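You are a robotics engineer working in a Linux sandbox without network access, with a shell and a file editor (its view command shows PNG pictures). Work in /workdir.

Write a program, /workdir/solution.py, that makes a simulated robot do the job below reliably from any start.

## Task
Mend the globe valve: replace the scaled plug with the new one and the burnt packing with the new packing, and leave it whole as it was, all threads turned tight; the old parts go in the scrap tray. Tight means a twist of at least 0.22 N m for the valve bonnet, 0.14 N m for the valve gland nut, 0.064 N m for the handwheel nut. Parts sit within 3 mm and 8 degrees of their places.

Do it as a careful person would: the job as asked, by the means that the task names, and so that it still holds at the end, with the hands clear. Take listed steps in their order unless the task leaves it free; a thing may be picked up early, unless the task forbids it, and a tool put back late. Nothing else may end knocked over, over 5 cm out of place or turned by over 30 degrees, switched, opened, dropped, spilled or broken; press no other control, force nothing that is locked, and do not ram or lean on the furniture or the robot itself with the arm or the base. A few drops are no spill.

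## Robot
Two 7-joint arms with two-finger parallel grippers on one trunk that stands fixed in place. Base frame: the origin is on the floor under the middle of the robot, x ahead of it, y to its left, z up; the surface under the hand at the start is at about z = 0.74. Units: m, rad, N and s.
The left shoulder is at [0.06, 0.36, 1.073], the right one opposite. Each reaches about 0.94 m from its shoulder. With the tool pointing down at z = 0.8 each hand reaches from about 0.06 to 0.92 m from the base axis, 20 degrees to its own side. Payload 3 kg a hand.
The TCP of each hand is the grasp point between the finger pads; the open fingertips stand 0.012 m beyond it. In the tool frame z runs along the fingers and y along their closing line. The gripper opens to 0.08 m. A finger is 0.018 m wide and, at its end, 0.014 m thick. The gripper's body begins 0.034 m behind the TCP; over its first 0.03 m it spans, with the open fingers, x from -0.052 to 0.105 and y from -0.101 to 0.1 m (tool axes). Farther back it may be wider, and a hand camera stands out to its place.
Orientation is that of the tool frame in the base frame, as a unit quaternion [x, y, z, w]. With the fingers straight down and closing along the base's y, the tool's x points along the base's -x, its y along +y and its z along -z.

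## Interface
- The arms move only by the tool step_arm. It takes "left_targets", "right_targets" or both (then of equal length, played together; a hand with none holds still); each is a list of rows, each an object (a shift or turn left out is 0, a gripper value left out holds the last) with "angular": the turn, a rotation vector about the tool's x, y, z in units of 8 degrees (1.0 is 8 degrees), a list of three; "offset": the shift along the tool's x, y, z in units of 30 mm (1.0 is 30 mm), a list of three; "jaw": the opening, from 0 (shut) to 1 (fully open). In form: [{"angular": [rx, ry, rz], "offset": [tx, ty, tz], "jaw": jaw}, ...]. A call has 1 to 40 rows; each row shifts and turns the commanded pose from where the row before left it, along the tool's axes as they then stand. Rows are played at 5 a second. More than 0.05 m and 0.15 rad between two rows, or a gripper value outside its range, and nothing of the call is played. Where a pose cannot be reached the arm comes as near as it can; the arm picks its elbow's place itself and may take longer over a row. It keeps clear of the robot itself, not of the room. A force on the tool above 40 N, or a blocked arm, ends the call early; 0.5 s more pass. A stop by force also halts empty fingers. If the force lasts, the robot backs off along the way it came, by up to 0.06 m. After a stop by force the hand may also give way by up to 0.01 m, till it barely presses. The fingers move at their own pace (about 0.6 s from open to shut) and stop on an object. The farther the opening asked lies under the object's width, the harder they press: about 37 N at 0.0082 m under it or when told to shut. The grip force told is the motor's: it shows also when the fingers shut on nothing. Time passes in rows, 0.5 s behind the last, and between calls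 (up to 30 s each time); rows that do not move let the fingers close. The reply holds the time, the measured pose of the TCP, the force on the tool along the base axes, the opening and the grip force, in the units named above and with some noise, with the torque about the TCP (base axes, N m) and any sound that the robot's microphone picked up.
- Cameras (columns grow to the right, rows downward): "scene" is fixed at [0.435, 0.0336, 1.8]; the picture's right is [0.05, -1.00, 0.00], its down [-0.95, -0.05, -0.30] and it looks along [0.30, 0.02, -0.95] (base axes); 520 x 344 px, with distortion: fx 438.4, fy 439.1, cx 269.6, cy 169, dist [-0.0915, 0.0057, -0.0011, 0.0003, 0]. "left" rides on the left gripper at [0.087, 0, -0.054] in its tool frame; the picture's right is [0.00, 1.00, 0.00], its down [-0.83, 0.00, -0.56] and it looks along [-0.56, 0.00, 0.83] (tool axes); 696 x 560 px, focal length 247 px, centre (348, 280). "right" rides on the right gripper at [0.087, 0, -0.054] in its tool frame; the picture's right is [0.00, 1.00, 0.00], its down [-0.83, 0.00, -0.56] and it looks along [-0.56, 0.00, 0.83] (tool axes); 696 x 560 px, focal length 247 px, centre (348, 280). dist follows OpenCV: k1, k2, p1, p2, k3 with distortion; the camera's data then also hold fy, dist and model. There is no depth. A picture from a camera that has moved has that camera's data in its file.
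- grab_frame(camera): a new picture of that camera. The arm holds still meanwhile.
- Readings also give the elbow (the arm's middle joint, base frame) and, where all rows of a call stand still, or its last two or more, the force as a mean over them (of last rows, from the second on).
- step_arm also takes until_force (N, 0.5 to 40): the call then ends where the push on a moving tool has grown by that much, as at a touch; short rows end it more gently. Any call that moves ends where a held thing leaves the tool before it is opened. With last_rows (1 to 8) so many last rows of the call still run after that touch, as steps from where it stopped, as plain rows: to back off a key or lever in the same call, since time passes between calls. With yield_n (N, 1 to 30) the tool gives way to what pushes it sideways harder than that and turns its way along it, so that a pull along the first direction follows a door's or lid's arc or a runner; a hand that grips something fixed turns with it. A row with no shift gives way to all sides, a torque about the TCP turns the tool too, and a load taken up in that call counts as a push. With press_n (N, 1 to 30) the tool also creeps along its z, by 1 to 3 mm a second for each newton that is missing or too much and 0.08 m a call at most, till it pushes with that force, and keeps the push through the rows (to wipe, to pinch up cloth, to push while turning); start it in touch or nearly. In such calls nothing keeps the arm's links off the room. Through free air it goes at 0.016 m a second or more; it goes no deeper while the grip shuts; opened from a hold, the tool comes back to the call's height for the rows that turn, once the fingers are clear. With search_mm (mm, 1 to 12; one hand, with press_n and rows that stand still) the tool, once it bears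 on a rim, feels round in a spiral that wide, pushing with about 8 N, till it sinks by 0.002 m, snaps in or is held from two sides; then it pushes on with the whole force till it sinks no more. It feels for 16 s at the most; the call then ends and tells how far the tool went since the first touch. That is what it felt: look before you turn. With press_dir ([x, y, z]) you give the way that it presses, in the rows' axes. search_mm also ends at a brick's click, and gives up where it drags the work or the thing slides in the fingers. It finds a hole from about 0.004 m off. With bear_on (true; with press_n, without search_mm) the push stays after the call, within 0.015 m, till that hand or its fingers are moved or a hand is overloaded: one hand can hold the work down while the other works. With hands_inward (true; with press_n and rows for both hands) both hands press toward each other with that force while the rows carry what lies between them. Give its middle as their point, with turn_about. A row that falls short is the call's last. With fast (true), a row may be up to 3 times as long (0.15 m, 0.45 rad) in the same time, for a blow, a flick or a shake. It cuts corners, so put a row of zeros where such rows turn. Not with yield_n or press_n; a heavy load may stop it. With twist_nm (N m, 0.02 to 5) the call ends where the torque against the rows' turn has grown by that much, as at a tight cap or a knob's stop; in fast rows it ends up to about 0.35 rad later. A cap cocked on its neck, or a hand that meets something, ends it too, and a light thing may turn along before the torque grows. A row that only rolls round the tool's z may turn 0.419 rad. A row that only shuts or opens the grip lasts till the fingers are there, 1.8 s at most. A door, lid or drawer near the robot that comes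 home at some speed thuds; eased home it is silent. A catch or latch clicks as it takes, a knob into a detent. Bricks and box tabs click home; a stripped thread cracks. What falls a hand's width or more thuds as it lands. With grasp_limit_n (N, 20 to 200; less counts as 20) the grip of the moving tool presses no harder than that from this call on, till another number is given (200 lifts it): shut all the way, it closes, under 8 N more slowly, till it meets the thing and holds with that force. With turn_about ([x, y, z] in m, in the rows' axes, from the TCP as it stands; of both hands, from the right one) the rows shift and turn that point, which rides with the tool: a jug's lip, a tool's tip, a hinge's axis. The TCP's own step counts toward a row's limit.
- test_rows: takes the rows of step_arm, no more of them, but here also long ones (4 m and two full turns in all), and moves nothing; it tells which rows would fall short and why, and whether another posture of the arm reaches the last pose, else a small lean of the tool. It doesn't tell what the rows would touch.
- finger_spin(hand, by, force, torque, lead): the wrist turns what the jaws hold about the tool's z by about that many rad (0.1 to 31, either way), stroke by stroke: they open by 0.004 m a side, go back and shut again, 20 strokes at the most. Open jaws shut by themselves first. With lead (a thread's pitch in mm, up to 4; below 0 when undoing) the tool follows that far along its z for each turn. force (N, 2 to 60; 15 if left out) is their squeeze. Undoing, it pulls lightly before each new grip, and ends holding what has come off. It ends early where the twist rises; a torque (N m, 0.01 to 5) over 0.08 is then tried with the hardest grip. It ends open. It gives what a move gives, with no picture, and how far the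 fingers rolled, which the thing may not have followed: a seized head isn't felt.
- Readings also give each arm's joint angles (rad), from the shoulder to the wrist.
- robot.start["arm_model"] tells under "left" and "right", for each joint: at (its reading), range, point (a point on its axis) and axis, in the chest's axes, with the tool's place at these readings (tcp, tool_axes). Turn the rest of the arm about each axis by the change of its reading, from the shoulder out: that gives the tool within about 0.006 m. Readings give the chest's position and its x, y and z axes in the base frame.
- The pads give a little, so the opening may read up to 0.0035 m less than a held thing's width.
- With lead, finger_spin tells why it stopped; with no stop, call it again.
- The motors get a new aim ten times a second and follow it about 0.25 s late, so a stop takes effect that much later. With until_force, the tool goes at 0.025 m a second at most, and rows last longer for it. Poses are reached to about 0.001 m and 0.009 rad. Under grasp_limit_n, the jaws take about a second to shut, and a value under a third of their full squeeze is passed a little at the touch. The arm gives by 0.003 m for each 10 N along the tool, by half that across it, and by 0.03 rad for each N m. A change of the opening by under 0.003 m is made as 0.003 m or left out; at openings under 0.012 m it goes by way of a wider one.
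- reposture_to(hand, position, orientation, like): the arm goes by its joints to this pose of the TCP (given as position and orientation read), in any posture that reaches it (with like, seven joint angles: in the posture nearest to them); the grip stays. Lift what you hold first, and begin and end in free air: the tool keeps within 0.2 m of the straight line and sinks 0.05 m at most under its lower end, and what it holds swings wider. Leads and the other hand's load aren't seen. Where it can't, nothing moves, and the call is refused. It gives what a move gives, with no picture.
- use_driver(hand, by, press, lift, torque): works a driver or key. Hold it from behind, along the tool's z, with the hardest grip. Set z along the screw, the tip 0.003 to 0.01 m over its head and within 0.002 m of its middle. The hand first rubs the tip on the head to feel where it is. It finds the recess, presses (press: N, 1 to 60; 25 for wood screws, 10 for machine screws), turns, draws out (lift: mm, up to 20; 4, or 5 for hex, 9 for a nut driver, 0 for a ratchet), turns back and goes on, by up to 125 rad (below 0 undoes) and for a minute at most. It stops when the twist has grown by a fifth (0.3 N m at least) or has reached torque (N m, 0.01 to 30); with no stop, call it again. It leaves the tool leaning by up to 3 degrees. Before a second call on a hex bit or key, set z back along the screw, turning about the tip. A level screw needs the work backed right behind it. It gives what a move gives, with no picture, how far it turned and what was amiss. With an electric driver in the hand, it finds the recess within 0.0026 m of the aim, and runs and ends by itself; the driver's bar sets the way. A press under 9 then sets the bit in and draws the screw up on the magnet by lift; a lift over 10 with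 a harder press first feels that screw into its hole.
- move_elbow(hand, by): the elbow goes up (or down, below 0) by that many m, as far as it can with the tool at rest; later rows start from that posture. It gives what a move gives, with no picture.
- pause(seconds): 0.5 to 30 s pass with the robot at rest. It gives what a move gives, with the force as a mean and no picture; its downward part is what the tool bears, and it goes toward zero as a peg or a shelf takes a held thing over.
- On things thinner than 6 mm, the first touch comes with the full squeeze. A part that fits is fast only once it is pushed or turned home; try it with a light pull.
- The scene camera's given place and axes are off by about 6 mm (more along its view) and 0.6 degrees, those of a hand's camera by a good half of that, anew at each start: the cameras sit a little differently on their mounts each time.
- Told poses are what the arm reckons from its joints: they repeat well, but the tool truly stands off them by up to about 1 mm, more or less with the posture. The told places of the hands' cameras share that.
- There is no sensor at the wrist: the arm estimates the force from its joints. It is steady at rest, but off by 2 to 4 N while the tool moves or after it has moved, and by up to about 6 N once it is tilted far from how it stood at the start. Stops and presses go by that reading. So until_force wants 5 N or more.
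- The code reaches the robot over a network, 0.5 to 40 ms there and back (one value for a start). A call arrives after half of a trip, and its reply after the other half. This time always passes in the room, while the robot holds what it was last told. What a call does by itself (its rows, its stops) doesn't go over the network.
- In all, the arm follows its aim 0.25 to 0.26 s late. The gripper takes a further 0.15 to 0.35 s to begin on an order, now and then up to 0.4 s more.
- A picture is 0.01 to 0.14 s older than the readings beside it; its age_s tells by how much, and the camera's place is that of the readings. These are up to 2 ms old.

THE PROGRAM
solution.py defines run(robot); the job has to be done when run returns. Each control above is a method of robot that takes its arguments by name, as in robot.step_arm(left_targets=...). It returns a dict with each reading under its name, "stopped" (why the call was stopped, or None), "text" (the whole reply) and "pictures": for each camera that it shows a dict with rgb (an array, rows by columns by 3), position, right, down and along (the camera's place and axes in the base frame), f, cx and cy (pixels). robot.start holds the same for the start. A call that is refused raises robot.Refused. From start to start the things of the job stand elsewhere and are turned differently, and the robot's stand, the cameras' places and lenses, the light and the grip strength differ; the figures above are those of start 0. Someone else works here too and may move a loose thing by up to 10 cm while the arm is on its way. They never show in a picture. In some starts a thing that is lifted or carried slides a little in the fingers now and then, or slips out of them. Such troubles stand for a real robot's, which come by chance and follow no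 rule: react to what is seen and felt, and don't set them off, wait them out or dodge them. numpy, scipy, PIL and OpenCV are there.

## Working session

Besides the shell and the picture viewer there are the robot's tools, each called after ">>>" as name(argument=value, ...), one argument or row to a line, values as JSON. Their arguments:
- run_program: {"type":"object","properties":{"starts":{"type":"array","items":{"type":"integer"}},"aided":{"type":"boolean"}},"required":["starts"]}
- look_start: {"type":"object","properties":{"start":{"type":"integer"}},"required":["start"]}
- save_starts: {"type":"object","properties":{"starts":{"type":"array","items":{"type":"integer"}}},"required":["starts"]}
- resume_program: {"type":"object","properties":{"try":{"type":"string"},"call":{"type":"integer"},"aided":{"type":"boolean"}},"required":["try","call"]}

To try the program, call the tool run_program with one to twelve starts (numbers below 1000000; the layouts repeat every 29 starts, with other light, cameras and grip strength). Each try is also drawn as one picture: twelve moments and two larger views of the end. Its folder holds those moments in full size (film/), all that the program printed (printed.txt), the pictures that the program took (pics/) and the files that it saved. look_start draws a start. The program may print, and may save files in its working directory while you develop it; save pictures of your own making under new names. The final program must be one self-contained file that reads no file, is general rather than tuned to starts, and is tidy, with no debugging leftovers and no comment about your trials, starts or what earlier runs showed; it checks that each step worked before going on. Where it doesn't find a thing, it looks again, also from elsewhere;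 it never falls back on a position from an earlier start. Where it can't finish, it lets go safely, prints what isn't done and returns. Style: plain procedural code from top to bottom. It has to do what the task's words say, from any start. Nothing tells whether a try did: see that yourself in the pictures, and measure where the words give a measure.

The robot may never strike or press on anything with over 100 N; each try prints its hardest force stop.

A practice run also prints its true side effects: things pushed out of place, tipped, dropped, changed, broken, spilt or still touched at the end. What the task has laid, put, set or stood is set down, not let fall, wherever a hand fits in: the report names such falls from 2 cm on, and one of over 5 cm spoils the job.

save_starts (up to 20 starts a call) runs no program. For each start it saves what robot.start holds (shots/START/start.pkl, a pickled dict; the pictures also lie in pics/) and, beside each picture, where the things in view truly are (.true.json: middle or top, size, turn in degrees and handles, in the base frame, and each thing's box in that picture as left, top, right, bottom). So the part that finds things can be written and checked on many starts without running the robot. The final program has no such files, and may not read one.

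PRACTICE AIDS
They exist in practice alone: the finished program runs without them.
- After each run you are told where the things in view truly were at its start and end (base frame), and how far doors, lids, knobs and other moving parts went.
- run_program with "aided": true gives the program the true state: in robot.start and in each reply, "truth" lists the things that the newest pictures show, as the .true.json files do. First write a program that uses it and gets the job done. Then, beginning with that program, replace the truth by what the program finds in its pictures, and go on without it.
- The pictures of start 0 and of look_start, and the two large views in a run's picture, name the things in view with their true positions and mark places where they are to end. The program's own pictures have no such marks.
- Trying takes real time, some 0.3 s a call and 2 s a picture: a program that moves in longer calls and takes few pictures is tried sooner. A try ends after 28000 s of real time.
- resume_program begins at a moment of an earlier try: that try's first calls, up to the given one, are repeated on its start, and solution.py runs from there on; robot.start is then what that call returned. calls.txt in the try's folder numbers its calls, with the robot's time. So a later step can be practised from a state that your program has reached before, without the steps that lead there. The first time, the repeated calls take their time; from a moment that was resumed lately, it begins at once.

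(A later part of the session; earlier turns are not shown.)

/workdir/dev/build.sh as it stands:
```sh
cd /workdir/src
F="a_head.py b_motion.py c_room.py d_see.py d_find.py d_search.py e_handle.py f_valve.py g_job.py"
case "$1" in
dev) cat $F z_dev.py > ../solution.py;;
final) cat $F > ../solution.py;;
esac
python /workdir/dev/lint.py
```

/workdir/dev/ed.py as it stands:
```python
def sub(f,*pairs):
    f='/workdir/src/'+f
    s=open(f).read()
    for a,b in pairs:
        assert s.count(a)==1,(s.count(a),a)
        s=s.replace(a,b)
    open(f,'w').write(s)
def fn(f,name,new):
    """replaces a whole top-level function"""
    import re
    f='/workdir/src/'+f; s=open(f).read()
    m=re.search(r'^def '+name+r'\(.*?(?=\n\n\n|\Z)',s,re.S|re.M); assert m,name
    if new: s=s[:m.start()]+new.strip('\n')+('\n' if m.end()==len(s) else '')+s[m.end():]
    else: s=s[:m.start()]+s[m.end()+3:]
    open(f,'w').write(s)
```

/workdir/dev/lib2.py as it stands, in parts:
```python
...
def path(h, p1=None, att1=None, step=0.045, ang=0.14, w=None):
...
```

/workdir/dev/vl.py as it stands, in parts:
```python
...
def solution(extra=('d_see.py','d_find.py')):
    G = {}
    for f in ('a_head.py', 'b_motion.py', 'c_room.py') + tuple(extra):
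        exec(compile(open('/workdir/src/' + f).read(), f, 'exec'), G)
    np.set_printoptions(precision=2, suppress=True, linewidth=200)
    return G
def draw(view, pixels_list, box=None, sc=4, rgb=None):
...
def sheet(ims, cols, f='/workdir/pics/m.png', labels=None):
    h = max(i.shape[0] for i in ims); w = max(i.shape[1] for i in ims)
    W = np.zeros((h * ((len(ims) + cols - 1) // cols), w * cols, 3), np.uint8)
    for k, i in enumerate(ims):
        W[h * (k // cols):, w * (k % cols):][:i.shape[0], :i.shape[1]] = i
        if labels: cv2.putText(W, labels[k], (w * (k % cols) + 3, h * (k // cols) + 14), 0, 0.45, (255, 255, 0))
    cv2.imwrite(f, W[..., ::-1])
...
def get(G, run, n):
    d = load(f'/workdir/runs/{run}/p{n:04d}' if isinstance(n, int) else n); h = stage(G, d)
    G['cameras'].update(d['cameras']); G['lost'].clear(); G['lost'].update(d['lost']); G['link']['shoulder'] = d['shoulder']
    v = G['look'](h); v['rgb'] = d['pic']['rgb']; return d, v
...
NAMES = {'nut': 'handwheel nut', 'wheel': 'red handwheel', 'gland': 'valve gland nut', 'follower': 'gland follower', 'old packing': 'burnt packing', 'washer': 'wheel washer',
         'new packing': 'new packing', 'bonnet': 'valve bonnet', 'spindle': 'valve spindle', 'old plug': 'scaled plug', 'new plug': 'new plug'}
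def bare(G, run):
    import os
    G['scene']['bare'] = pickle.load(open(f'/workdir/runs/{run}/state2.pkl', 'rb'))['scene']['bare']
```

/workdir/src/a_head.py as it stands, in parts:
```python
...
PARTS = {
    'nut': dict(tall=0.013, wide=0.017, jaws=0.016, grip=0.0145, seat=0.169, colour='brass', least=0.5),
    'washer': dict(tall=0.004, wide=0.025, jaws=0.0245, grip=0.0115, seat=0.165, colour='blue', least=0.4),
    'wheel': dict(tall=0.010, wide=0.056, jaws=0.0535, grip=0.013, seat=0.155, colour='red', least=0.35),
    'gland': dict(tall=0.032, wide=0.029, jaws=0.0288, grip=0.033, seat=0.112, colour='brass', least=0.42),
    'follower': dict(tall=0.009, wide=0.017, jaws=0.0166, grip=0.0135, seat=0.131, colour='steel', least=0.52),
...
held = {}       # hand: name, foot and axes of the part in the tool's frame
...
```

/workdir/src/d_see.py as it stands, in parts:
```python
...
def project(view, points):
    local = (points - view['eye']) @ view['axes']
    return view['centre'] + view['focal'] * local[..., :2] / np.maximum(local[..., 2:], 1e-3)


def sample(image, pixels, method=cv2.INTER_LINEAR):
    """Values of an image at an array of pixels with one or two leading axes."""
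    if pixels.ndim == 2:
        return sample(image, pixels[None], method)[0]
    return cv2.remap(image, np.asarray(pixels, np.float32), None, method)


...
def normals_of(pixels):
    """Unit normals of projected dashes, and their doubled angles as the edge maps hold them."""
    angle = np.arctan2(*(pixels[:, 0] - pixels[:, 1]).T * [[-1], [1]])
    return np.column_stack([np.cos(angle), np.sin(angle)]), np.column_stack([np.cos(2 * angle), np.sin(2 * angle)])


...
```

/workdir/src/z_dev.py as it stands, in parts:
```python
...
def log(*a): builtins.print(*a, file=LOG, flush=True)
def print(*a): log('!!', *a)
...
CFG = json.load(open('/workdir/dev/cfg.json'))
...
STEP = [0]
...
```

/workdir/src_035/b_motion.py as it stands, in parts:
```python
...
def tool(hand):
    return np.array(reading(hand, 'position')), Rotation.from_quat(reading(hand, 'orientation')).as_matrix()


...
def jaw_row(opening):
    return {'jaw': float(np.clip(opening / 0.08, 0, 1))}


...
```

View /workdir/pics/m.png

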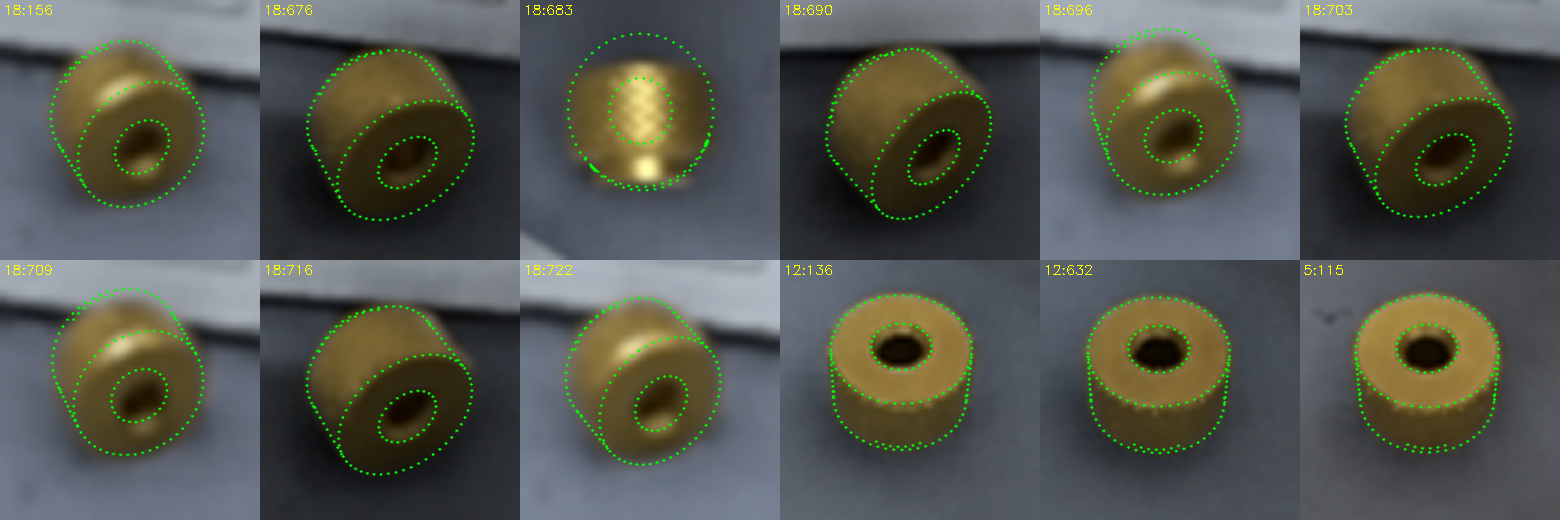

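```bash
cd /workdir; cat > /tmp/a.py <<'E'
import sys; sys.path.insert(0,'/workdir/dev')
import vl, cv2, numpy as np
G=vl.solution(); name='nut'; run='037_start18'
d,v=vl.get(G,run,683); vl.bare(G,run); c=np.array(d['known'][vl.NAMES[name]]['centre'])
u=G['unexplained'](v,name)
fits=G['fit_loose']([u],name,c,0.014)
for f in fits[:8]: print(f, G['refine'](u,name,f))
ims=[]
p=G['project'](v,c).astype(int); box=[p[0]-30,p[1]-30,p[0]+30,p[1]+30]
r=G['refine'](u,name,(0,np.array([*c[:2],0.74]),np.pi/2,np.radians(208))); print(r)
foot,axes=G['resting'](name,*r[1:]); print(G['tint'](u,name,foot,axes))
o=G['part_outline'](u,name,foot,axes)@axes.T+foot; print(G['match'](u,o,np.zeros((1,3))))
ims.append(vl.draw(v,[G['project'](v,o)],box,sc=6))
ims.append(vl.draw(v,[G['project'](v,o)],box,sc=6,rgb=(v['rgb']*u['clear'][...,None]).astype(np.uint8)))
ims.append(vl.draw(v,[G['project'](v,o)],box,sc=6,rgb=np.dstack([G['likeness'](v['hues'],'brass')*255]*3).astype(np.uint8)))
vl.sheet(ims,3)
E
python /tmp/a.py
```

```text
(np.float64(0.6528703790614915), array([ 0.91, -0.24,  0.75]), 0.0, 0.0) (np.float64(0.642459233085979), array([ 0.91, -0.24,  0.74]), np.float64(5.9147497172007645e-08), np.float64(1.3535474508048812e-08))
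(np.float64(0.6437075151698125), array([ 0.91, -0.24,  0.74]), 3.141592653589793, 0.0) (np.float64(0.5547887304453752), array([ 0.91, -0.24,  0.74]), np.float64(3.1415926797640252), np.float64(-3.1730140821365475e-09))
(np.float64(0.30455790695892926), array([ 0.91, -0.24,  0.75]), np.float64(1.5707963267948966), np.float64(3.665191429188092)) (np.float64(0.3345046627670743), array([ 0.91, -0.24,  0.74]), np.float64(1.5707961452326626), np.float64(3.6431918530420955))
(np.float64(0.2653929752120713), array([ 0.91, -0.24,  0.75]), np.float64(1.5707963267948966), np.float64(0.7853981633974483)) (np.float64(0.19412310914300238), array([ 0.91, -0.24,  0.74]), np.float64(1.5707967824074462), np.float64(0.5352434426068625))
(np.float64(0.2618696217141453), array([ 0.91, -0.24,  0.75]), np.float64(1.5707963267948966), np.float64(0.2617993877991494)) (np.float64(0.23311903279133306), array([ 0.91, -0.24,  0.74]), np.float64(1.5707966496394676), np.float64(0.1938492266086152))
(np.float64(0.25895506708852484), array([ 0.91, -0.24,  0.75]), np.float64(1.5707963267948966), np.float64(0.5235987755982988)) (np.float64(0.16399081964536513), array([ 0.91, -0.24,  0.74]), np.float64(1.570796607410934), np.float64(0.489045067216724))
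(np.float64(0.24991175910469746), array([ 0.91, -0.24,  0.75]), np.float64(1.5707963267948966), np.float64(1.0471975511965976)) (np.float64(0.20533208621042617), array([ 0.91, -0.24,  0.74]), np.float64(1.5707964448470737), np.float64(0.9516823792304989))
(np.float64(0.24884970359790118), array([ 0.91, -0.24,  0.74]), np.float64(1.5707963267948966), np.float64(1.5707963267948966)) (np.float64(0.2557045138344748), array([ 0.91, -0.24,  0.74]), np.float64(1.570796296805975), np.float64(1.7292934392119663))
(np.float64(0.3348917295893823), array([ 0.91, -0.24,  0.74]), np.float64(1.5707961300574862), np.float64(3.645617726123041))
1.0
[0.33]
```

View /workdir/pics/m.png

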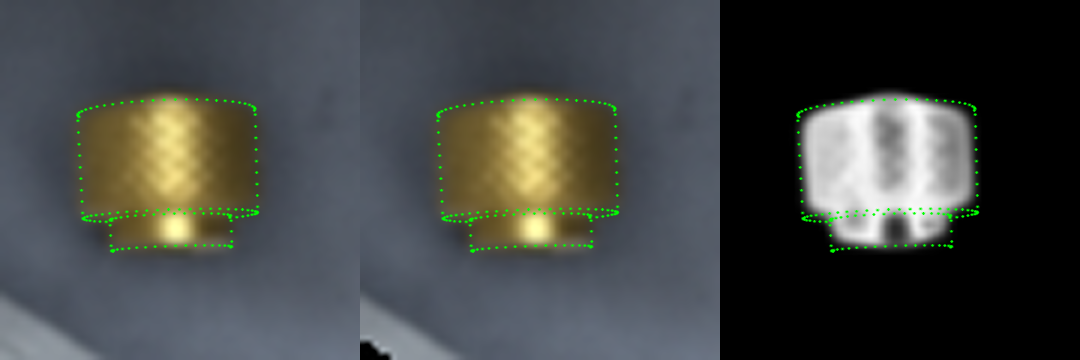

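```bash
cd /workdir; cat dev/t9.py; (python dev/t9.py 0.15 037_start0 037_start18 037_start13 2>&1 | tail -32 | cut -c1-200) > /tmp/before.txt; cat > /tmp/e.py <<'E'
import sys; sys.path.insert(0,'/workdir/dev')
from ed import *
fn('d_see.py','match','''
def match(view, outline, shifts):
    """How well an outline lies on edges of the picture, from -1 to 1, for each of some shifts."""
    ends = project(view, outline + shifts.mean(0))
    lengths = np.linalg.norm(ends[:, 0] - ends[:, 1], axis=1)
    middles, moves = (np.float32(points @ view['axes']).T for points in (outline.mean(1) - view['eye'], shifts))
    x, y, depth = middles[:, None] + moves[..., None]
    scale = np.float32(view['focal']) / np.maximum(depth, 1e-3)
    pixels = cv2.merge([x * scale + float(view['centre'][0]), y * scale + float(view['centre'][1])])
    weights = sample(view['clear'], pixels) * np.float32(lengths / lengths.sum())
    grain = (sample(view['grain'], pixels) * weights[..., None]).reshape(len(shifts), -1)
    return grain @ normals_of(ends)[1].ravel() / np.maximum(weights.sum(1), 0.6)
''')
E
python /tmp/e.py; cat /tmp/before.txt; python dev/t9.py 0.15 037_start0 037_start18 037_start13 2>&1 | tail -32 | cut -c1-200; python dev/t13.py nut 037_start18:156,683,696
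```

```text
# see_loose on positives and negatives
import sys,time; sys.path.insert(0,'/workdir/dev')
import vl, numpy as np, cv2, glob, pickle
G=vl.solution(); globals().update({k:v for k,v in G.items() if not k.startswith('__')})
S=[]; _r=G['refine']
def ref(*a): r=_r(*a); S.append(r); return r
G['refine']=ref
rng=np.random.default_rng(0); pos={}; neg={}; T=time.time()
for run in sys.argv[2:]:
  for f in vl.pics(run):
    m=vl.meta(f)
    if not any(t in m['tag'] for t in ('pick_up','look_at')) and not m['tag'].endswith('set_down'): continue
    d,v=vl.get(G,run,f); vl.bare(G,run); ahead=v['eye']+v['axes'][:,2]*(v['eye'][2]-TABLE)/-v['axes'][2,2]
    for name in PARTS:
        t=d['known'].get(vl.NAMES[name])
        if not t or name in ('bonnet','washer') or any(g['name']==name for g in held.values()): continue
        c=np.array(t['centre']); keep=dict(loose); S.clear()
        vis=sample(v['clear'],project(v,c+grid(0.008,0.004))).mean()
        if c[2]<0.79 and np.linalg.norm((c-scene['valve'])[:2])>0.02 and np.linalg.norm(c-v['eye'])<0.22 and vis>0.8:
            if not 10<t['tilt']<170 and rng.random()>0.3: continue
            ok=see_loose(v,name,c+rng.normal(0,0.01,3)); s=max(x[0] for x in S)
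            e=np.linalg.norm(middle_of(name,loose[name]['foot'],loose[name]['axes'])-c)*1000 if ok else -1
            ti=np.degrees(np.arccos(loose[name]['axes'][2,2])) if ok else -1
            pos.setdefault((name,10<t['tilt']<170),[]).append((s,e))
            if not ok or e>2.5 or abs(np.sin(np.radians(ti))-np.sin(np.radians(t['tilt'])))>0.1: print('POS',f[14:],name,ok,'%.2f err %.1f tilt %.0f/%d'%(s,e,ti,t['tilt']))
        elif (np.linalg.norm((c-ahead)[:2])>0.2 or c[2]>0.82) and rng.random()<float(sys.argv[1]):
            loose.pop(name,None); ok=see_loose(v,name,ahead); b=max(S,key=lambda x:x[0]); neg.setdefault(name,[]).append(b[0])
            if ok: print('NEG',f[14:],name,'%.2f'%b[0],b[1],project(v,b[1]),'%.0f'%np.degrees(b[2]))
        loose.clear(); loose.update(keep)
for k,a in pos.items(): a=np.array(a); print(k,len(a),'score min %.2f med %.2f'%(a[:,0].min(),np.median(a[:,0])),'err max %.1f'%a[:,1].max())
for k,a in neg.items(): print('neg',k,len(a),np.sort(a)[-3:])
print(time.time()-T)
NEG 037_start0/p0119 new packing 0.63 [0.69 0.1  0.74] [380.03 405.27] 90
NEG 037_start0/p0141 new packing 0.53 [ 0.73 -0.12  0.74] [218.77 384.73] 90
NEG 037_start0/p0222 new packing 0.64 [ 0.52 -0.1   0.74] [345.48 285.48] -0
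NEG 037_start0/p0373 nut 0.50 [0.77 0.35 0.75] [570.81 195.91] 0
POS 037_start0/p0487 new plug 0.0 0.24 err -1.0 tilt -1/98
POS 037_start0/p0542 gland 0.5152448081909665 0.52 err 18.3 tilt 90/0
POS 037_start18/p0051 new packing 0.5346188832160209 0.53 err 8.0 tilt 90/180
NEG 037_start18/p0259 new packing 0.69 [ 0.58 -0.13  0.74] [351.27 284.82] -0
NEG 037_start18/p0567 new packing 0.46 [ 0.8  -0.27  0.74] [210.4  373.91] 90
POS 037_start18/p0683 nut 0.6464101466384218 0.65 err 2.0 tilt 0/90
('nut', False) 4 score min 0.85 med 0.87 err max 1.3
('gland', False) 3 score min 0.52 med 0.93 err max 18.3
('spindle', False) 2 score min 0.68 med 0.70 err max 1.0
('new plug', True) 7 score min 0.24 med 0.42 err max 1.5
('old packing', False) 5 score min 0.86 med 0.89 err max 0.8
('new packing', False) 8 score min 0.53 med 0.79 err max 8.0
('old plug', False) 2 score min 0.73 med 0.74 err max 1.1
('wheel', False) 4 score min 0.80 med 0.82 err max 1.0
('new plug', False) 1 score min 0.77 med 0.77 err max 1.0
('nut', True) 6 score min 0.65 med 0.76 err max 2.0
('follower', False) 1 score min 0.76 med 0.76 err max 0.5
neg gland 13 [0.31 0.32 0.34]
neg spindle 17 [0.1  0.1  0.14]
neg new packing 11 [0.63 0.64 0.69]
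neg new plug 6 [0.14 0.22 0.23]
neg old plug 9 [0.12 0.16 0.27]
neg nut 8 [0.43 0.45 0.5 ]
neg follower 8 [0.39 0.4  0.46]
neg wheel 11 [0. 0. 0.]
neg old packing 6 [0.27 0.35 0.47]
210.93408465385437
NEG 037_start0/p0119 new packing 0.58 [0.68 0.1  0.74] [379.63 399.56] 90
NEG 037_start0/p0141 new packing 0.52 [ 0.74 -0.12  0.74] [216.59 388.9 ] 90
NEG 037_start0/p0222 new packing 0.65 [ 0.52 -0.1   0.74] [345.48 285.48] -0
NEG 037_start0/p0373 nut 0.51 [0.77 0.35 0.75] [570.81 195.91] 0
POS 037_start0/p0542 gland 0.5245461596992121 0.52 err 18.3 tilt 90/0
NEG 037_start18/p0259 new packing 0.70 [ 0.58 -0.13  0.74] [351.27 284.82] -0
NEG 037_start18/p0567 new packing 0.44 [ 0.8  -0.27  0.74] [210.4  373.91] 90
POS 037_start18/p0683 nut 0.6371762958192384 0.64 err 2.0 tilt 0/90
('nut', False) 4 score min 0.86 med 0.87 err max 1.3
('gland', False) 3 score min 0.52 med 0.93 err max 18.3
('spindle', False) 2 score min 0.67 med 0.70 err max 1.0
('new plug', True) 7 score min 0.37 med 0.54 err max 1.5
('old packing', False) 5 score min 0.86 med 0.89 err max 0.8
('new packing', False) 8 score min 0.54 med 0.79 err max 2.3
('old plug', False) 2 score min 0.72 med 0.74 err max 1.1
('wheel', False) 4 score min 0.80 med 0.83 err max 1.0
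('new plug', False) 1 score min 0.77 med 0.77 err max 1.0
('nut', True) 6 score min 0.64 med 0.77 err max 2.0
('follower', False) 1 score min 0.77 med 0.77 err max 0.5
neg gland 13 [0.3  0.31 0.41]
neg spindle 17 [0.09 0.09 0.11]
neg new packing 11 [0.58 0.65 0.7 ]
neg new plug 6 [0.14 0.21 0.22]
neg old plug 9 [0.15 0.17 0.28]
neg nut 8 [0.44 0.45 0.51]
neg follower 8 [0.39 0.44 0.45]
neg wheel 11 [0. 0. 0.]
neg old packing 6 [0.28 0.35 0.46]
193.98747730255127
037_start18 156 0.64 [(0.64, 90, 210), (0.64, 90, 210), (0.63, 90, 35), (0.63, 90, 34), (0.63, 89, 193)] true 90 28.0 [0.27 0.36 0.8 ]
037_start18 683 0.63 [(0.63, 0, 0), (0.63, 0, 0), (0.57, 180, 359), (0.57, 179, 359), (0.41, 90, 300)] true 90 28.0 [-1.08 -0.77 -1.5 ]
037_start18 696 0.61 [(0.63, 90, 201), (0.63, 90, 201), (0.63, 89, 192), (0.63, 89, 192), (0.61, 0, 359)] true 90 28.0 [ 0.95 -0.33 -1.5 ]
```

```bash
cd /workdir; cat > dev/drop.py <<'E'
RNG = np.random.default_rng()
FUSE, DROPS = {}, {}
_close_on = close_on
def close_on(hand, name, *a):
    _close_on(hand, name, *a)
    FUSE.pop(hand, None)
    if RNG.random() < CFG.get('p', 0.45) and DROPS.get(STEP[0], 0) < CFG.get('most', 1) and name in CFG.get('which', PARTS):
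        FUSE[hand] = int(RNG.integers(3, 13 if name in loose or tool(hand)[0][2] < 0.84 and 'plug' not in name else 30))
_call2 = call
def call(control, **a):
    hand = 'left' if 'left_targets' in a else 'right'
    inside = {f.name for f in traceback.extract_stack()}
    if control == 'step_arm' and hand in held and hand in FUSE and not inside & {'screw_down', 'let_go'} and not ('feel' in inside and 'draw_off' not in inside):
        rows = a[hand + '_targets']
        if FUSE[hand] >= len(rows):
            FUSE[hand] -= len(rows)
        else:
            k = FUSE.pop(hand); DROPS[STEP[0]] = DROPS.get(STEP[0], 0) + 1
            rows = [dict(r) for r in rows[:k + 3]]
            rows[k].update(jaw_row(held[hand]['width'] + 0.012))
            a[hand + '_targets'] = rows + [{}, {}, {}, {'jaw': 0}, {}]
            log('@DROP', held[hand]['name'])
            r = dict(_call2(control, **a)); r['stopped'] = 'the held thing left the tool'
            r['text'] = r['text'].replace("row's line", '')
            return r
    return _call2(control, **a)
E
echo '{"extra": "drop.py", "p": 0.5, "most": 1}' > dev/cfg.json; sh dev/build.sh dev; df -h /workdir | tail -1; du -sh runs
```

```text
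unused {'time', 'os'}
lines 1696 long []
/dev/vda        252G  6.0G   76G   8% /
4.4G	runs
```

>>> run_program(
  starts=[22,23,26,27,28,30,31,32,33,34,35,36],
  aided=true,
)

```text
start 22: the program ran to its end; ended at 807 s after 734 calls; force stops 0; side effects: none; picture: runs/038_start22/film.png
truly, at the start (base frame, m): new plug middle [0.696, 0.06, 0.765], turned -164.0 degrees; new packing middle [0.679, 0.112, 0.754], turned -38.0 degrees; red handwheel middle [0.635, -0.07, 0.9], turned -90.0 degrees; wheel washer middle [0.635, -0.07, 0.907], turned -90.0 degrees; valve bonnet middle [0.635, -0.07, 0.836], turned -90.0 degrees; valve gland nut middle [0.635, -0.07, 0.868], turned -90.0 degrees; handwheel nut middle [0.635, -0.07, 0.916], turned -90.0 degrees; globe scrap top [0.623, -0.298, 0.744], turned -80.0 degrees; scrap tray middle [0.623, -0.298, 0.751], turned -80.0 degrees; valve spares board middle [0.645, 0.17, 0.75], turned -90.0 degrees; globe valve body middle [0.635, -0.07, 0.781], turned -90.0 degrees
truly, at the end (base frame, m): new packing middle [0.653, -0.006, 0.769], turned 13.0 degrees; valve spindle middle [0.635, -0.07, 0.87], turned -86.0 degrees; gland follower middle [0.485, 0.07, 0.744], turned -162.0 degrees; red handwheel middle [0.506, -0.17, 0.745], turned -92.0 degrees; wheel washer middle [0.502, -0.012, 0.742], turned -91.0 degrees; valve bonnet middle [0.635, -0.07, 0.842], turned 67.0 degrees; valve gland nut middle [0.424, -0.05, 0.756], turned -170.0 degrees; handwheel nut middle [0.505, -0.091, 0.746], turned 132.0 degrees; scaled plug middle [0.626, -0.318, 0.769], turned -98.0 degrees; burnt packing middle [0.62, -0.279, 0.749], turned 41.0 degrees; globe scrap top [0.623, -0.298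, 0.744], turned -80.0 degrees; scrap tray middle [0.623, -0.298, 0.751], turned -80.0 degrees

start 23: the program ran to its end; ended at 1487 s after 1420 calls; force stops 0; side effects: globe plug worn was dropped, not set down; scaled plug was let fall 19 cm into its place; picture: runs/038_start23/film.png
truly, at the start (base frame, m): new plug middle [0.733, 0.137, 0.765], turned -2.0 degrees; new packing middle [0.789, 0.139, 0.745], turned 153.0 degrees; red handwheel middle [0.685, 0.03, 0.9], turned -90.0 degrees; wheel washer middle [0.685, 0.03, 0.907], turned -90.0 degrees; valve bonnet middle [0.685, 0.03, 0.836], turned -90.0 degrees; valve gland nut middle [0.685, 0.03, 0.868], turned -90.0 degrees; handwheel nut middle [0.685, 0.03, 0.916], turned -90.0 degrees; globe scrap top [0.667, -0.183, 0.744], turned -112.0 degrees
truly, at the end (base frame, m): new packing middle [0.683, 0.03, 0.872], turned 126.0 degrees; valve spindle middle [0.683, 0.03, 0.87], turned -90.0 degrees; gland follower middle [0.539, -0.161, 0.749], turned 108.0 degrees; red handwheel middle [0.555, 0.091, 0.745], turned -94.0 degrees; wheel washer middle [0.555, -0.079, 0.742], turned -99.0 degrees; valve bonnet middle [0.683, 0.03, 0.842], turned 53.0 degrees; valve gland nut middle [0.484, -0.031, 0.756], turned -172.0 degrees; handwheel nut middle [0.554, 0.008, 0.746], turned 0.0 degrees; scaled plug middle [0.645, -0.196, 0.754], turned 50.0 degrees; burnt packing middle [0.675, -0.166, 0.749], turned 47.0 degrees; globe scrap top [0.666, -0.184, 0.744], turned -112.0 degrees

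start 26: the program ran to its end; ended at 1332 s after 1143 calls; force stops 0; side effects: none; picture: runs/038_start26/film.png
truly, at the start (base frame, m): new plug middle [0.763, 0.191, 0.765], turned -47.0 degrees; new packing middle [0.546, -0.04, 0.745], turned -50.0 degrees; red handwheel middle [0.635, -0.07, 0.9], turned -90.0 degrees; wheel washer middle [0.635, -0.07, 0.907], turned -90.0 degrees; valve bonnet middle [0.635, -0.07, 0.836], turned -90.0 degrees; valve gland nut middle [0.635, -0.07, 0.868], turned -90.0 degrees; handwheel nut middle [0.635, -0.07, 0.916], turned -90.0 degrees; globe scrap top [0.602, -0.317, 0.744], turned -108.0 degrees; valve spares board middle [0.622, 0.166, 0.75], turned -99.0 degrees; scrap tray middle [0.602, -0.317, 0.751], turned -108.0 degrees
truly, at the end (base frame, m): new plug middle [0.655, -0.06, 0.813], turned -69.0 degrees; new packing middle [0.546, -0.04, 0.745], turned -50.0 degrees; valve spindle middle [0.609, -0.065, 0.78], turned -75.0 degrees; gland follower middle [0.432, -0.12, 0.749], turned -72.0 degrees; red handwheel middle [0.505, -0.19, 0.745], turned -98.0 degrees; wheel washer middle [0.465, -0.04, 0.742], turned -79.0 degrees; valve bonnet middle [0.601, -0.069, 0.772], turned 85.0 degrees; valve gland nut middle [0.504, 0.029, 0.756], turned -84.0 degrees; handwheel nut middle [0.506, -0.11, 0.746], turned -14.0 degrees; scaled plug middle [0.595, -0.336, 0.769], turned -101.0 degrees; burnt packing middle [0.608, -0.298, 0.749], turned -30.0 degrees; globe scrap top [0.602, -0.317, 0.744], turned -108.0 degrees; scrap tray middle [0.602, -0.317, 0.751], turned -108.0 degrees

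start 27: the program ran to its end; ended at 548 s after 428 calls; force stops 1, the hardest at 40 N; side effects: globe packing worn was dropped, not set down; burnt packing was let fall 19 cm into its place; picture: runs/038_start27/film.png
truly, at the start (base frame, m): new plug middle [0.642, 0.289, 0.774], turned -141.0 degrees; new packing middle [0.741, 0.401, 0.754], turned 47.0 degrees; valve spindle middle [0.685, 0.03, 0.87], turned -90.0 degrees; red handwheel middle [0.685, 0.03, 0.9], turned -90.0 degrees; wheel washer middle [0.685, 0.03, 0.907], turned -90.0 degrees; valve bonnet middle [0.685, 0.03, 0.836], turned -90.0 degrees; valve gland nut middle [0.685, 0.03, 0.868], turned -90.0 degrees; handwheel nut middle [0.685, 0.03, 0.916], turned -90.0 degrees; globe scrap top [0.689, -0.211, 0.744], turned -93.0 degrees; scrap tray middle [0.689, -0.211, 0.751], turned -93.0 degrees
truly, at the end (base frame, m): new plug middle [0.642, 0.289, 0.774], turned -141.0 degrees; new packing middle [0.741, 0.401, 0.754], turned 47.0 degrees; valve spindle middle [0.684, 0.03, 0.87], turned -89.0 degrees; gland follower middle [0.545, -0.16, 0.744], turned -100.0 degrees; red handwheel middle [0.554, 0.093, 0.745], turned -93.0 degrees; wheel washer middle [0.556, -0.078, 0.742], turned -169.0 degrees; valve bonnet middle [0.684, 0.03, 0.842], turned -6.0 degrees; valve gland nut middle [0.484, -0.03, 0.756], turned -81.0 degrees; handwheel nut middle [0.554, 0.009, 0.746], turned -6.0 degrees; burnt packing middle [0.637, -0.138, 0.749], turned -48.0 degrees; globe scrap top [0.695, -0.212, 0.744], turned -94.0 degrees

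start 28: the program ran to its end; ended at 1036 s after 697 calls; force stops 0; side effects: globe plug worn was dropped, not set down; globe packing worn was dropped, not set down; scaled plug was let fall 11 cm into its place; burnt packing was let fall 20 cm into its place; picture: runs/038_start28/film.png
truly, at the start (base frame, m): new plug middle [0.702, 0.151, 0.774], turned 86.0 degrees; new packing middle [0.79, 0.329, 0.745], turned 147.0 degrees; red handwheel middle [0.635, -0.02, 0.9], turned -90.0 degrees; wheel washer middle [0.635, -0.02, 0.907], turned -90.0 degrees; valve bonnet middle [0.635, -0.02, 0.836], turned -90.0 degrees; valve gland nut middle [0.635, -0.02, 0.868], turned -90.0 degrees; handwheel nut middle [0.635, -0.02, 0.916], turned -90.0 degrees; globe scrap top [0.658, -0.271, 0.744], turned -111.0 degrees; valve spares board middle [0.637, 0.225, 0.75], turned -90.0 degrees; globe valve body middle [0.635, -0.02, 0.781], turned -90.0 degrees
truly, at the end (base frame, m): valve spindle middle [0.635, -0.019, 0.87], turned -88.0 degrees; red handwheel middle [0.634, -0.019, 0.9], turned -88.0 degrees; wheel washer middle [0.635, -0.019, 0.907], turned -61.0 degrees; valve bonnet middle [0.635, -0.019, 0.836], turned 37.0 degrees; valve gland nut middle [0.635, -0.019, 0.868], turned 54.0 degrees; handwheel nut middle [0.635, -0.019, 0.916], turned 161.0 degrees; scaled plug middle [0.649, -0.288, 0.769], turned -113.0 degrees; burnt packing middle [0.676, -0.268, 0.749], turned 142.0 degrees; globe scrap top [0.658, -0.271, 0.744], turned -111.0 degrees; scrap tray middle [0.658, -0.271, 0.751], turned -111.0 degrees

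start 30: the program ran to its end; ended at 403 s after 362 calls; force stops 10, the hardest at 48 N; side effects: none; picture: runs/038_start30/film.png
truly, at the start (base frame, m): new plug middle [0.574, 0.22, 0.774], turned 75.0 degrees; new packing middle [0.648, 0.367, 0.745], turned 31.0 degrees; red handwheel middle [0.635, -0.02, 0.9], turned -90.0 degrees; wheel washer middle [0.635, -0.02, 0.907], turned -90.0 degrees; valve bonnet middle [0.635, -0.02, 0.836], turned -90.0 degrees; valve gland nut middle [0.635, -0.02, 0.868], turned -90.0 degrees; handwheel nut middle [0.635, -0.02, 0.916], turned -90.0 degrees; globe scrap top [0.661, -0.273, 0.744], turned -114.0 degrees; valve spares board middle [0.622, 0.217, 0.75], turned -85.0 degrees; globe valve body middle [0.635, -0.02, 0.781], turned -90.0 degrees; scrap tray middle [0.661, -0.273, 0.751], turned -114.0 degrees
truly, at the end (base frame, m): new plug middle [0.574, 0.22, 0.774], turned 75.0 degrees; new packing middle [0.648, 0.367, 0.745], turned 31.0 degrees; valve spindle middle [0.635, -0.02, 0.87], turned -92.0 degrees; gland follower middle [0.635, -0.02, 0.875], turned -93.0 degrees; red handwheel middle [0.505, 0.041, 0.745], turned -93.0 degrees; wheel washer middle [0.503, -0.14, 0.742], turned 91.0 degrees; valve bonnet middle [0.635, -0.02, 0.836], turned -90.0 degrees; valve gland nut middle [0.634, -0.018, 0.901], turned 136.0 degrees; handwheel nut middle [0.504, -0.041, 0.746], turned -11.0 degrees; burnt packing middle [0.635, -0.02, 0.865], turned -93.0 degrees; globe scrap top [0.661, -0.273, 0.744], turned -114.0 degrees; scrap tray middle [0.661, -0.273, 0.751], turned -114.0 degrees

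start 31: the program ran to its end; ended at 1823 s after 1720 calls; force stops 0; side effects: globe gland on the floor; picture: runs/038_start31/film.png
truly, at the start (base frame, m): new plug middle [0.761, 0.09, 0.765], turned -78.0 degrees; new packing middle [0.726, 0.356, 0.754], turned 167.0 degrees; red handwheel middle [0.635, 0.03, 0.9], turned -90.0 degrees; wheel washer middle [0.635, 0.03, 0.907], turned -90.0 degrees; valve bonnet middle [0.635, 0.03, 0.836], turned -90.0 degrees; valve gland nut middle [0.635, 0.03, 0.868], turned -90.0 degrees; handwheel nut middle [0.635, 0.03, 0.916], turned -90.0 degrees; globe scrap top [0.659, -0.199, 0.744], turned -100.0 degrees; scrap tray middle [0.659, -0.199, 0.751], turned -100.0 degrees; valve spares board middle [0.644, 0.311, 0.75], turned -74.0 degrees; globe valve body middle [0.635, 0.03, 0.781], turned -90.0 degrees
truly, at the end (base frame, m): new packing middle [0.634, 0.031, 0.872], turned -128.0 degrees; valve spindle middle [0.634, 0.031, 0.87], turned -101.0 degrees; gland follower middle [0.579, -0.071, 0.749], turned -74.0 degrees; red handwheel middle [0.505, 0.09, 0.745], turned -91.0 degrees; wheel washer middle [0.502, -0.003, 0.742], turned -103.0 degrees; valve bonnet middle [0.635, 0.031, 0.842], turned -8.0 degrees; handwheel nut middle [0.558, -0.073, 0.746], turned 79.0 degrees; scaled plug middle [0.66, -0.217, 0.769], turned -95.0 degrees; burnt packing middle [0.664, -0.18, 0.749], turned -27.0 degrees; globe scrap top [0.659, -0.199, 0.744], turned -100.0 degrees; valve spares board middle [0.644, 0.311, 0.75], turned -74.0 degrees

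start 32: the program ran to its end; ended at 811 s after 603 calls; force stops 0; side effects: none; picture: runs/038_start32/film.png
truly, at the start (base frame, m): new plug middle [0.679, 0.36, 0.774], turned 156.0 degrees; new packing middle [0.908, 0.369, 0.745], turned 25.0 degrees; red handwheel middle [0.735, 0.08, 0.9], turned -90.0 degrees; wheel washer middle [0.735, 0.08, 0.907], turned -90.0 degrees; valve bonnet middle [0.735, 0.08, 0.836], turned -90.0 degrees; valve gland nut middle [0.735, 0.08, 0.868], turned -90.0 degrees; handwheel nut middle [0.735, 0.08, 0.916], turned -90.0 degrees; globe scrap top [0.745, -0.167, 0.744], turned -54.0 degrees; valve spares board middle [0.727, 0.316, 0.75], turned -95.0 degrees; globe valve body middle [0.735, 0.08, 0.781], turned -90.0 degrees; scrap tray middle [0.745, -0.167, 0.751], turned -54.0 degrees
truly, at the end (base frame, m): new packing middle [0.946, 0.36, 0.745], turned 25.0 degrees; valve spindle middle [0.734, 0.082, 0.87], turned -90.0 degrees; gland follower middle [0.515, 0.021, 0.744], turned -119.0 degrees; red handwheel middle [0.595, 0.181, 0.745], turned -86.0 degrees; wheel washer middle [0.605, 0.021, 0.742], turned -85.0 degrees; valve bonnet middle [0.734, 0.082, 0.842], turned 150.0 degrees; valve gland nut middle [0.524, 0.111, 0.756], turned 9.0 degrees; handwheel nut middle [0.604, 0.101, 0.746], turned -175.0 degrees; scaled plug middle [0.755, -0.185, 0.769], turned -75.0 degrees; burnt packing middle [0.732, -0.153, 0.749], turned 100.0 degrees; globe scrap top [0.745, -0.167, 0.744], turned -54.0 degrees; yellow duster middle [0.518, -0.645, 0.759], its own corners [[0.622, -0.724, 0.756], [0.555, -0.627, 0.743], [0.515, -0.489, 0.741], [0.435, -0.733, 0.741]], 35%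 lying open

start 33: the program ran to its end; ended at 829 s after 641 calls; force stops 0; side effects: globe plug worn was dropped, not set down; scaled plug was let fall 17 cm into its place; picture: runs/038_start33/film.png
truly, at the start (base frame, m): new plug middle [0.821, 0.319, 0.765], turned 92.0 degrees; new packing middle [0.576, 0.137, 0.745], turned 3.0 degrees; red handwheel middle [0.685, 0.03, 0.9], turned -90.0 degrees; wheel washer middle [0.685, 0.03, 0.907], turned -90.0 degrees; valve bonnet middle [0.685, 0.03, 0.836], turned -90.0 degrees; valve gland nut middle [0.685, 0.03, 0.868], turned -90.0 degrees; handwheel nut middle [0.685, 0.03, 0.916], turned -90.0 degrees; globe scrap top [0.716, -0.218, 0.744], turned -74.0 degrees; valve spares board middle [0.661, 0.311, 0.75], turned -102.0 degrees; scrap tray middle [0.716, -0.218, 0.751], turned -74.0 degrees; globe valve body middle [0.685, 0.03, 0.781], turned -90.0 degrees
truly, at the end (base frame, m): new packing middle [0.683, 0.031, 0.872], turned 36.0 degrees; valve spindle middle [0.684, 0.031, 0.87], turned -90.0 degrees; gland follower middle [0.684, 0.031, 0.882], turned -174.0 degrees; red handwheel middle [0.514, 0.081, 0.745], turned -77.0 degrees; wheel washer middle [0.585, -0.062, 0.742], turned -87.0 degrees; valve bonnet middle [0.683, 0.031, 0.842], turned 65.0 degrees; valve gland nut middle [0.484, -0.019, 0.755], turned 92.0 degrees; handwheel nut middle [0.577, 0.045, 0.746], turned 5.0 degrees; scaled plug middle [0.722, -0.226, 0.754], turned -71.0 degrees; burnt packing middle [0.71, -0.198, 0.749], turned 41.0 degrees; globe scrap top [0.716, -0.218, 0.744], turned -74.0 degrees; valve spares board middle [0.661, 0.311, 0.75], turned -102.0 degrees

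start 34: the program ran to its end; ended at 1220 s after 1046 calls; force stops 0; side effects: globe plug worn was dropped, not set down; scaled plug was let fall 5 cm into its place; picture: runs/038_start34/film.png
truly, at the start (base frame, m): new plug middle [0.723, 0.392, 0.774], turned 55.0 degrees; new packing middle [0.696, 0.257, 0.754], turned -51.0 degrees; red handwheel middle [0.635, 0.03, 0.9], turned -90.0 degrees; wheel washer middle [0.635, 0.03, 0.907], turned -90.0 degrees; valve bonnet middle [0.635, 0.03, 0.836], turned -90.0 degrees; valve gland nut middle [0.635, 0.03, 0.868], turned -90.0 degrees; handwheel nut middle [0.635, 0.03, 0.916], turned -90.0 degrees; globe scrap top [0.615, -0.176, 0.744], turned -71.0 degrees; scrap tray middle [0.615, -0.176, 0.751], turned -71.0 degrees; valve spares board middle [0.659, 0.304, 0.75], turned -80.0 degrees
truly, at the end (base frame, m): new plug middle [0.637, 0.036, 0.838], turned 6.0 degrees; new packing middle [0.696, 0.257, 0.754], turned -51.0 degrees; valve spindle middle [0.484, -0.13, 0.786], turned -90.0 degrees; gland follower middle [0.425, -0.019, 0.744], turned -96.0 degrees; red handwheel middle [0.502, 0.086, 0.745], turned -84.0 degrees; wheel washer middle [0.505, -0.001, 0.742], turned -84.0 degrees; valve bonnet middle [0.483, -0.13, 0.764], turned -8.0 degrees; valve gland nut middle [0.508, -0.044, 0.756], turned -167.0 degrees; handwheel nut middle [0.546, -0.074, 0.748], turned -160.0 degrees; scaled plug middle [0.635, 0.026, 0.821], turned -110.0 degrees; burnt packing middle [0.607, -0.157, 0.749], turned -10.0 degrees; globe scrap top [0.615, -0.176, 0.744], turned -71.0 degrees; valve spares board middle [0.659, 0.304, 0.75], turned -80.0 degrees

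start 35: the program ran to its end; ended at 2684 s after 698 calls; force stops 0; side effects: none; picture: runs/038_start35/film.png
truly, at the start (base frame, m): new plug middle [0.68, 0.356, 0.774], turned 134.0 degrees; new packing middle [0.791, 0.272, 0.745], turned -124.0 degrees; red handwheel middle [0.635, 0.03, 0.9], turned -90.0 degrees; wheel washer middle [0.635, 0.03, 0.907], turned -90.0 degrees; valve bonnet middle [0.635, 0.03, 0.836], turned -90.0 degrees; valve gland nut middle [0.635, 0.03, 0.868], turned -90.0 degrees; handwheel nut middle [0.635, 0.03, 0.916], turned -90.0 degrees; globe scrap top [0.668, -0.178, 0.744], turned -69.0 degrees; scrap tray middle [0.668, -0.178, 0.751], turned -69.0 degrees; valve spares board middle [0.641, 0.28, 0.75], turned -96.0 degrees
truly, at the end (base frame, m): new packing middle [0.633, 0.029, 0.866], turned -132.0 degrees; valve spindle middle [0.633, 0.029, 0.87], turned 149.0 degrees; gland follower middle [0.459, 0.026, 0.749], turned -64.0 degrees; red handwheel middle [0.505, -0.079, 0.745], turned -90.0 degrees; wheel washer middle [0.506, 0.081, 0.742], turned -95.0 degrees; valve bonnet middle [0.633, 0.029, 0.836], turned -72.0 degrees; valve gland nut middle [0.633, 0.029, 0.868], turned -28.0 degrees; handwheel nut middle [0.505, -0.001, 0.746], turned -7.0 degrees; scaled plug middle [0.674, -0.197, 0.769], turned -109.0 degrees; burnt packing middle [0.66, -0.16, 0.749], turned -102.0 degrees; globe scrap top [0.668, -0.178, 0.744], turned -69.0 degrees; valve spares board middle [0.641, 0.28, 0.75], turned -96.0 degrees

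start 36: the program ran to its end; ended at 776 s after 624 calls; force stops 0; side effects: none; picture: runs/038_start36/film.png
truly, at the start (base frame, m): new plug middle [0.574, 0.202, 0.774], turned -107.0 degrees; new packing middle [0.755, 0.268, 0.745], turned 64.0 degrees; valve spindle middle [0.635, -0.02, 0.87], turned -90.0 degrees; red handwheel middle [0.635, -0.02, 0.9], turned -90.0 degrees; wheel washer middle [0.635, -0.02, 0.907], turned -90.0 degrees; valve bonnet middle [0.635, -0.02, 0.836], turned -90.0 degrees; valve gland nut middle [0.635, -0.02, 0.868], turned -90.0 degrees; handwheel nut middle [0.635, -0.02, 0.916], turned -90.0 degrees; globe scrap top [0.608, -0.223, 0.744], turned -89.0 degrees; scrap tray middle [0.608, -0.223, 0.751], turned -89.0 degrees; valve spares board middle [0.613, 0.218, 0.75], turned -92.0 degrees; globe valve body middle [0.635, -0.02, 0.781], turned -90.0 degrees
truly, at the end (base frame, m): new packing middle [0.635, -0.019, 0.872], turned 71.0 degrees; valve spindle middle [0.635, -0.019, 0.87], turned -90.0 degrees; gland follower middle [0.636, -0.019, 0.882], turned -93.0 degrees; red handwheel middle [0.505, 0.04, 0.745], turned -93.0 degrees; wheel washer middle [0.514, -0.111, 0.742], turned -106.0 degrees; valve bonnet middle [0.635, -0.019, 0.842], turned -8.0 degrees; valve gland nut middle [0.385, -0.034, 0.755], turned -61.0 degrees; handwheel nut middle [0.504, -0.04, 0.746], turned -10.0 degrees; scaled plug middle [0.607, -0.243, 0.769], turned -109.0 degrees; burnt packing middle [0.606, -0.203, 0.749], turned -24.0 degrees; globe scrap top [0.608, -0.223, 0.744], turned -89.0 degrees; scrap tray middle [0.608, -0.223, 0.751], turned -89.0 degrees; valve spares board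 middle [0.613, 0.218, 0.75], turned -92.0 degrees
```

```bash
cd /workdir; cat > dev/sum2.sh <<'E'
cd /workdir; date; for d in runs/$1_*; do echo == $d $(grep "=== step" $d/log.txt | tail -1 | sed 's/=== step \([0-9]*\).* t=/\1:/'); grep -n "!!\|Error\|refused\|@DROP" $d/log.txt | grep -v "slipped in the fingers" | sed 's/!! Setback while trying to [^:]*://; s/!! Not done.*/NOT DONE/; s/@DROP /@/; s/(the readings.*//' | awk -F: '{k=$0; sub(/^[0-9]*:/,"",k); if (k==p) {n++} else {if (n) printf "(+%d) ", n; n=0; printf "%s:%s | ", $1, substr(k,1,70)}; p=k} END {print ""}' | cut -c1-${2:-900}; done
E
sh dev/sum2.sh 038 1300
```

```text
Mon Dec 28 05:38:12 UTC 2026
== runs/038_start22 13:538
125:@washer | 194:@gland | 462:@new packing | 539: the new packing is not where it was. | 580: the new packing has moved. | 630: there is no way to take hold of the new packing. | 640: the left arm did not get through: out of reach. | (+2) 711: the new packing is not where it was. | 756: the new packing has moved. | (+1) 769:NOT DONE | 
== runs/038_start23 14:601
190:@gland | 375:@old plug | 506:@follower | 568: the follower is not where it was. | (+3) 916:!! The follower is nowhere to be seen. | 919: the follower has not been found. | 1033: the follower is not where it was. | (+2) 1253:!! The follower is nowhere to be seen. | 1256: the follower has not been found. | 1257:NOT DONE | 
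== runs/038_start26 12:698
229:@follower | 375:@spindle | 437: the right arm did not get through: stopped in row 7 (right hand): the | 448: the valve is not where it was. | 491: the spindle is caught on the valve. | 598:@spindle | 656: the spindle is not where it was. | (+1) 778:!! The spindle is nowhere to be seen. | 781: the spindle has not been found. | 833: the spindle is not where it was. | (+2) 988: the spindle has moved. | 1002: the spindle is not where it was. | 1063:!! The spindle is nowhere to be seen. | 1066: the spindle has not been found. | 1067:NOT DONE | 
== runs/038_start27 8:450
179:@wheel | 331:@old packing | 358: something is in the way of the fingers at the old packing. | 372: the right arm did not get through: stopped in row 1 (right hand): the | 387: something is in the way of the fingers at the old packing. | (+6) 478:NOT DONE | 
== runs/038_start28 19:898
192:@gland | 333:@old packing | 393:@old plug | 626:@wheel | 688:@washer | 809:!! The valve is mended. | 
== runs/038_start30 6:353
204:@gland | 278:!! The gland is nowhere to be seen. | 289: the right arm did not get through: stopped in row 1 (right hand): the | (+3) 337: the right arm did not get through: stopped in row 1 (right hand): the | 349: the right arm did not get through: stopped in row 1 (right hand): the | (+4) 398:NOT DONE | 
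== runs/038_start31 15:695
92:@nut | 136:@washer | 237:@follower | 393:@old plug | 452:@new plug | 542:@new packing | 602:@follower | 636:@gland | 726:!! The gland is nowhere to be seen. | 729: the gland has not been found. | 827:!! The gland is nowhere to be seen. | 830: the gland has not been found. | 929:!! The gland is nowhere to be seen. | 932: the gland has not been found. | 1027:!! The gland is nowhere to be seen. | 1030: the gland has not been found. | 1131:!! The gland is nowhere to be seen. | 1134: the gland has not been found. | 1237:!! The gland is nowhere to be seen. | 1240: the gland has not been found. | 1338:!! The gland is nowhere to be seen. | 1341: the gland has not been found. | 1446:!! The gland is nowhere to be seen. | 1449: the gland has not been found. | 1539:!! The gland is nowhere to be seen. | 1542: the gland has not been found. | 1543:NOT DONE | 
== runs/038_start32 13:740
558:@new packing | 575: there is no way to take hold of the new packing. | (+8) 672:NOT DONE | 
== runs/038_start33 15:703
190:@gland | 319:@old packing | 405:@old plug | 494:@spindle | 611:@gland | 661: the gland has moved. | (+8) 760:NOT DONE | 
== runs/038_start34 11:541
88:@nut | 210:@gland | 368:@old plug | 426:!! The old plug is nowhere to be seen. | 485: the new plug does not go onto the valve. | (+1) 606:@new plug | 657: there is no way to take hold of the new plug. | 723:!! The new plug is nowhere to be seen. | 726: the new plug has not been found. | 771: there is no way to take hold of the new plug. | 825:!! The new plug is nowhere to be seen. | 828: the new plug has not been found. | 882: there is no way to take hold of the new plug. | 942:!! The new plug is nowhere to be seen. | 945: the new plug has not been found. | 1001: the new plug is not where it was. | 1002:NOT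 DONE | 
== runs/038_start35 15:629
443:@new packing | 505:@follower | 544:@gland | 595: the gland does not get tight. | (+8) 925:NOT DONE | 
== runs/038_start36 15:696
152:@washer | 226:@gland | 259:@follower | 504:@new packing | 613: the gland has moved. | (+9) 726:NOT DONE | 
```

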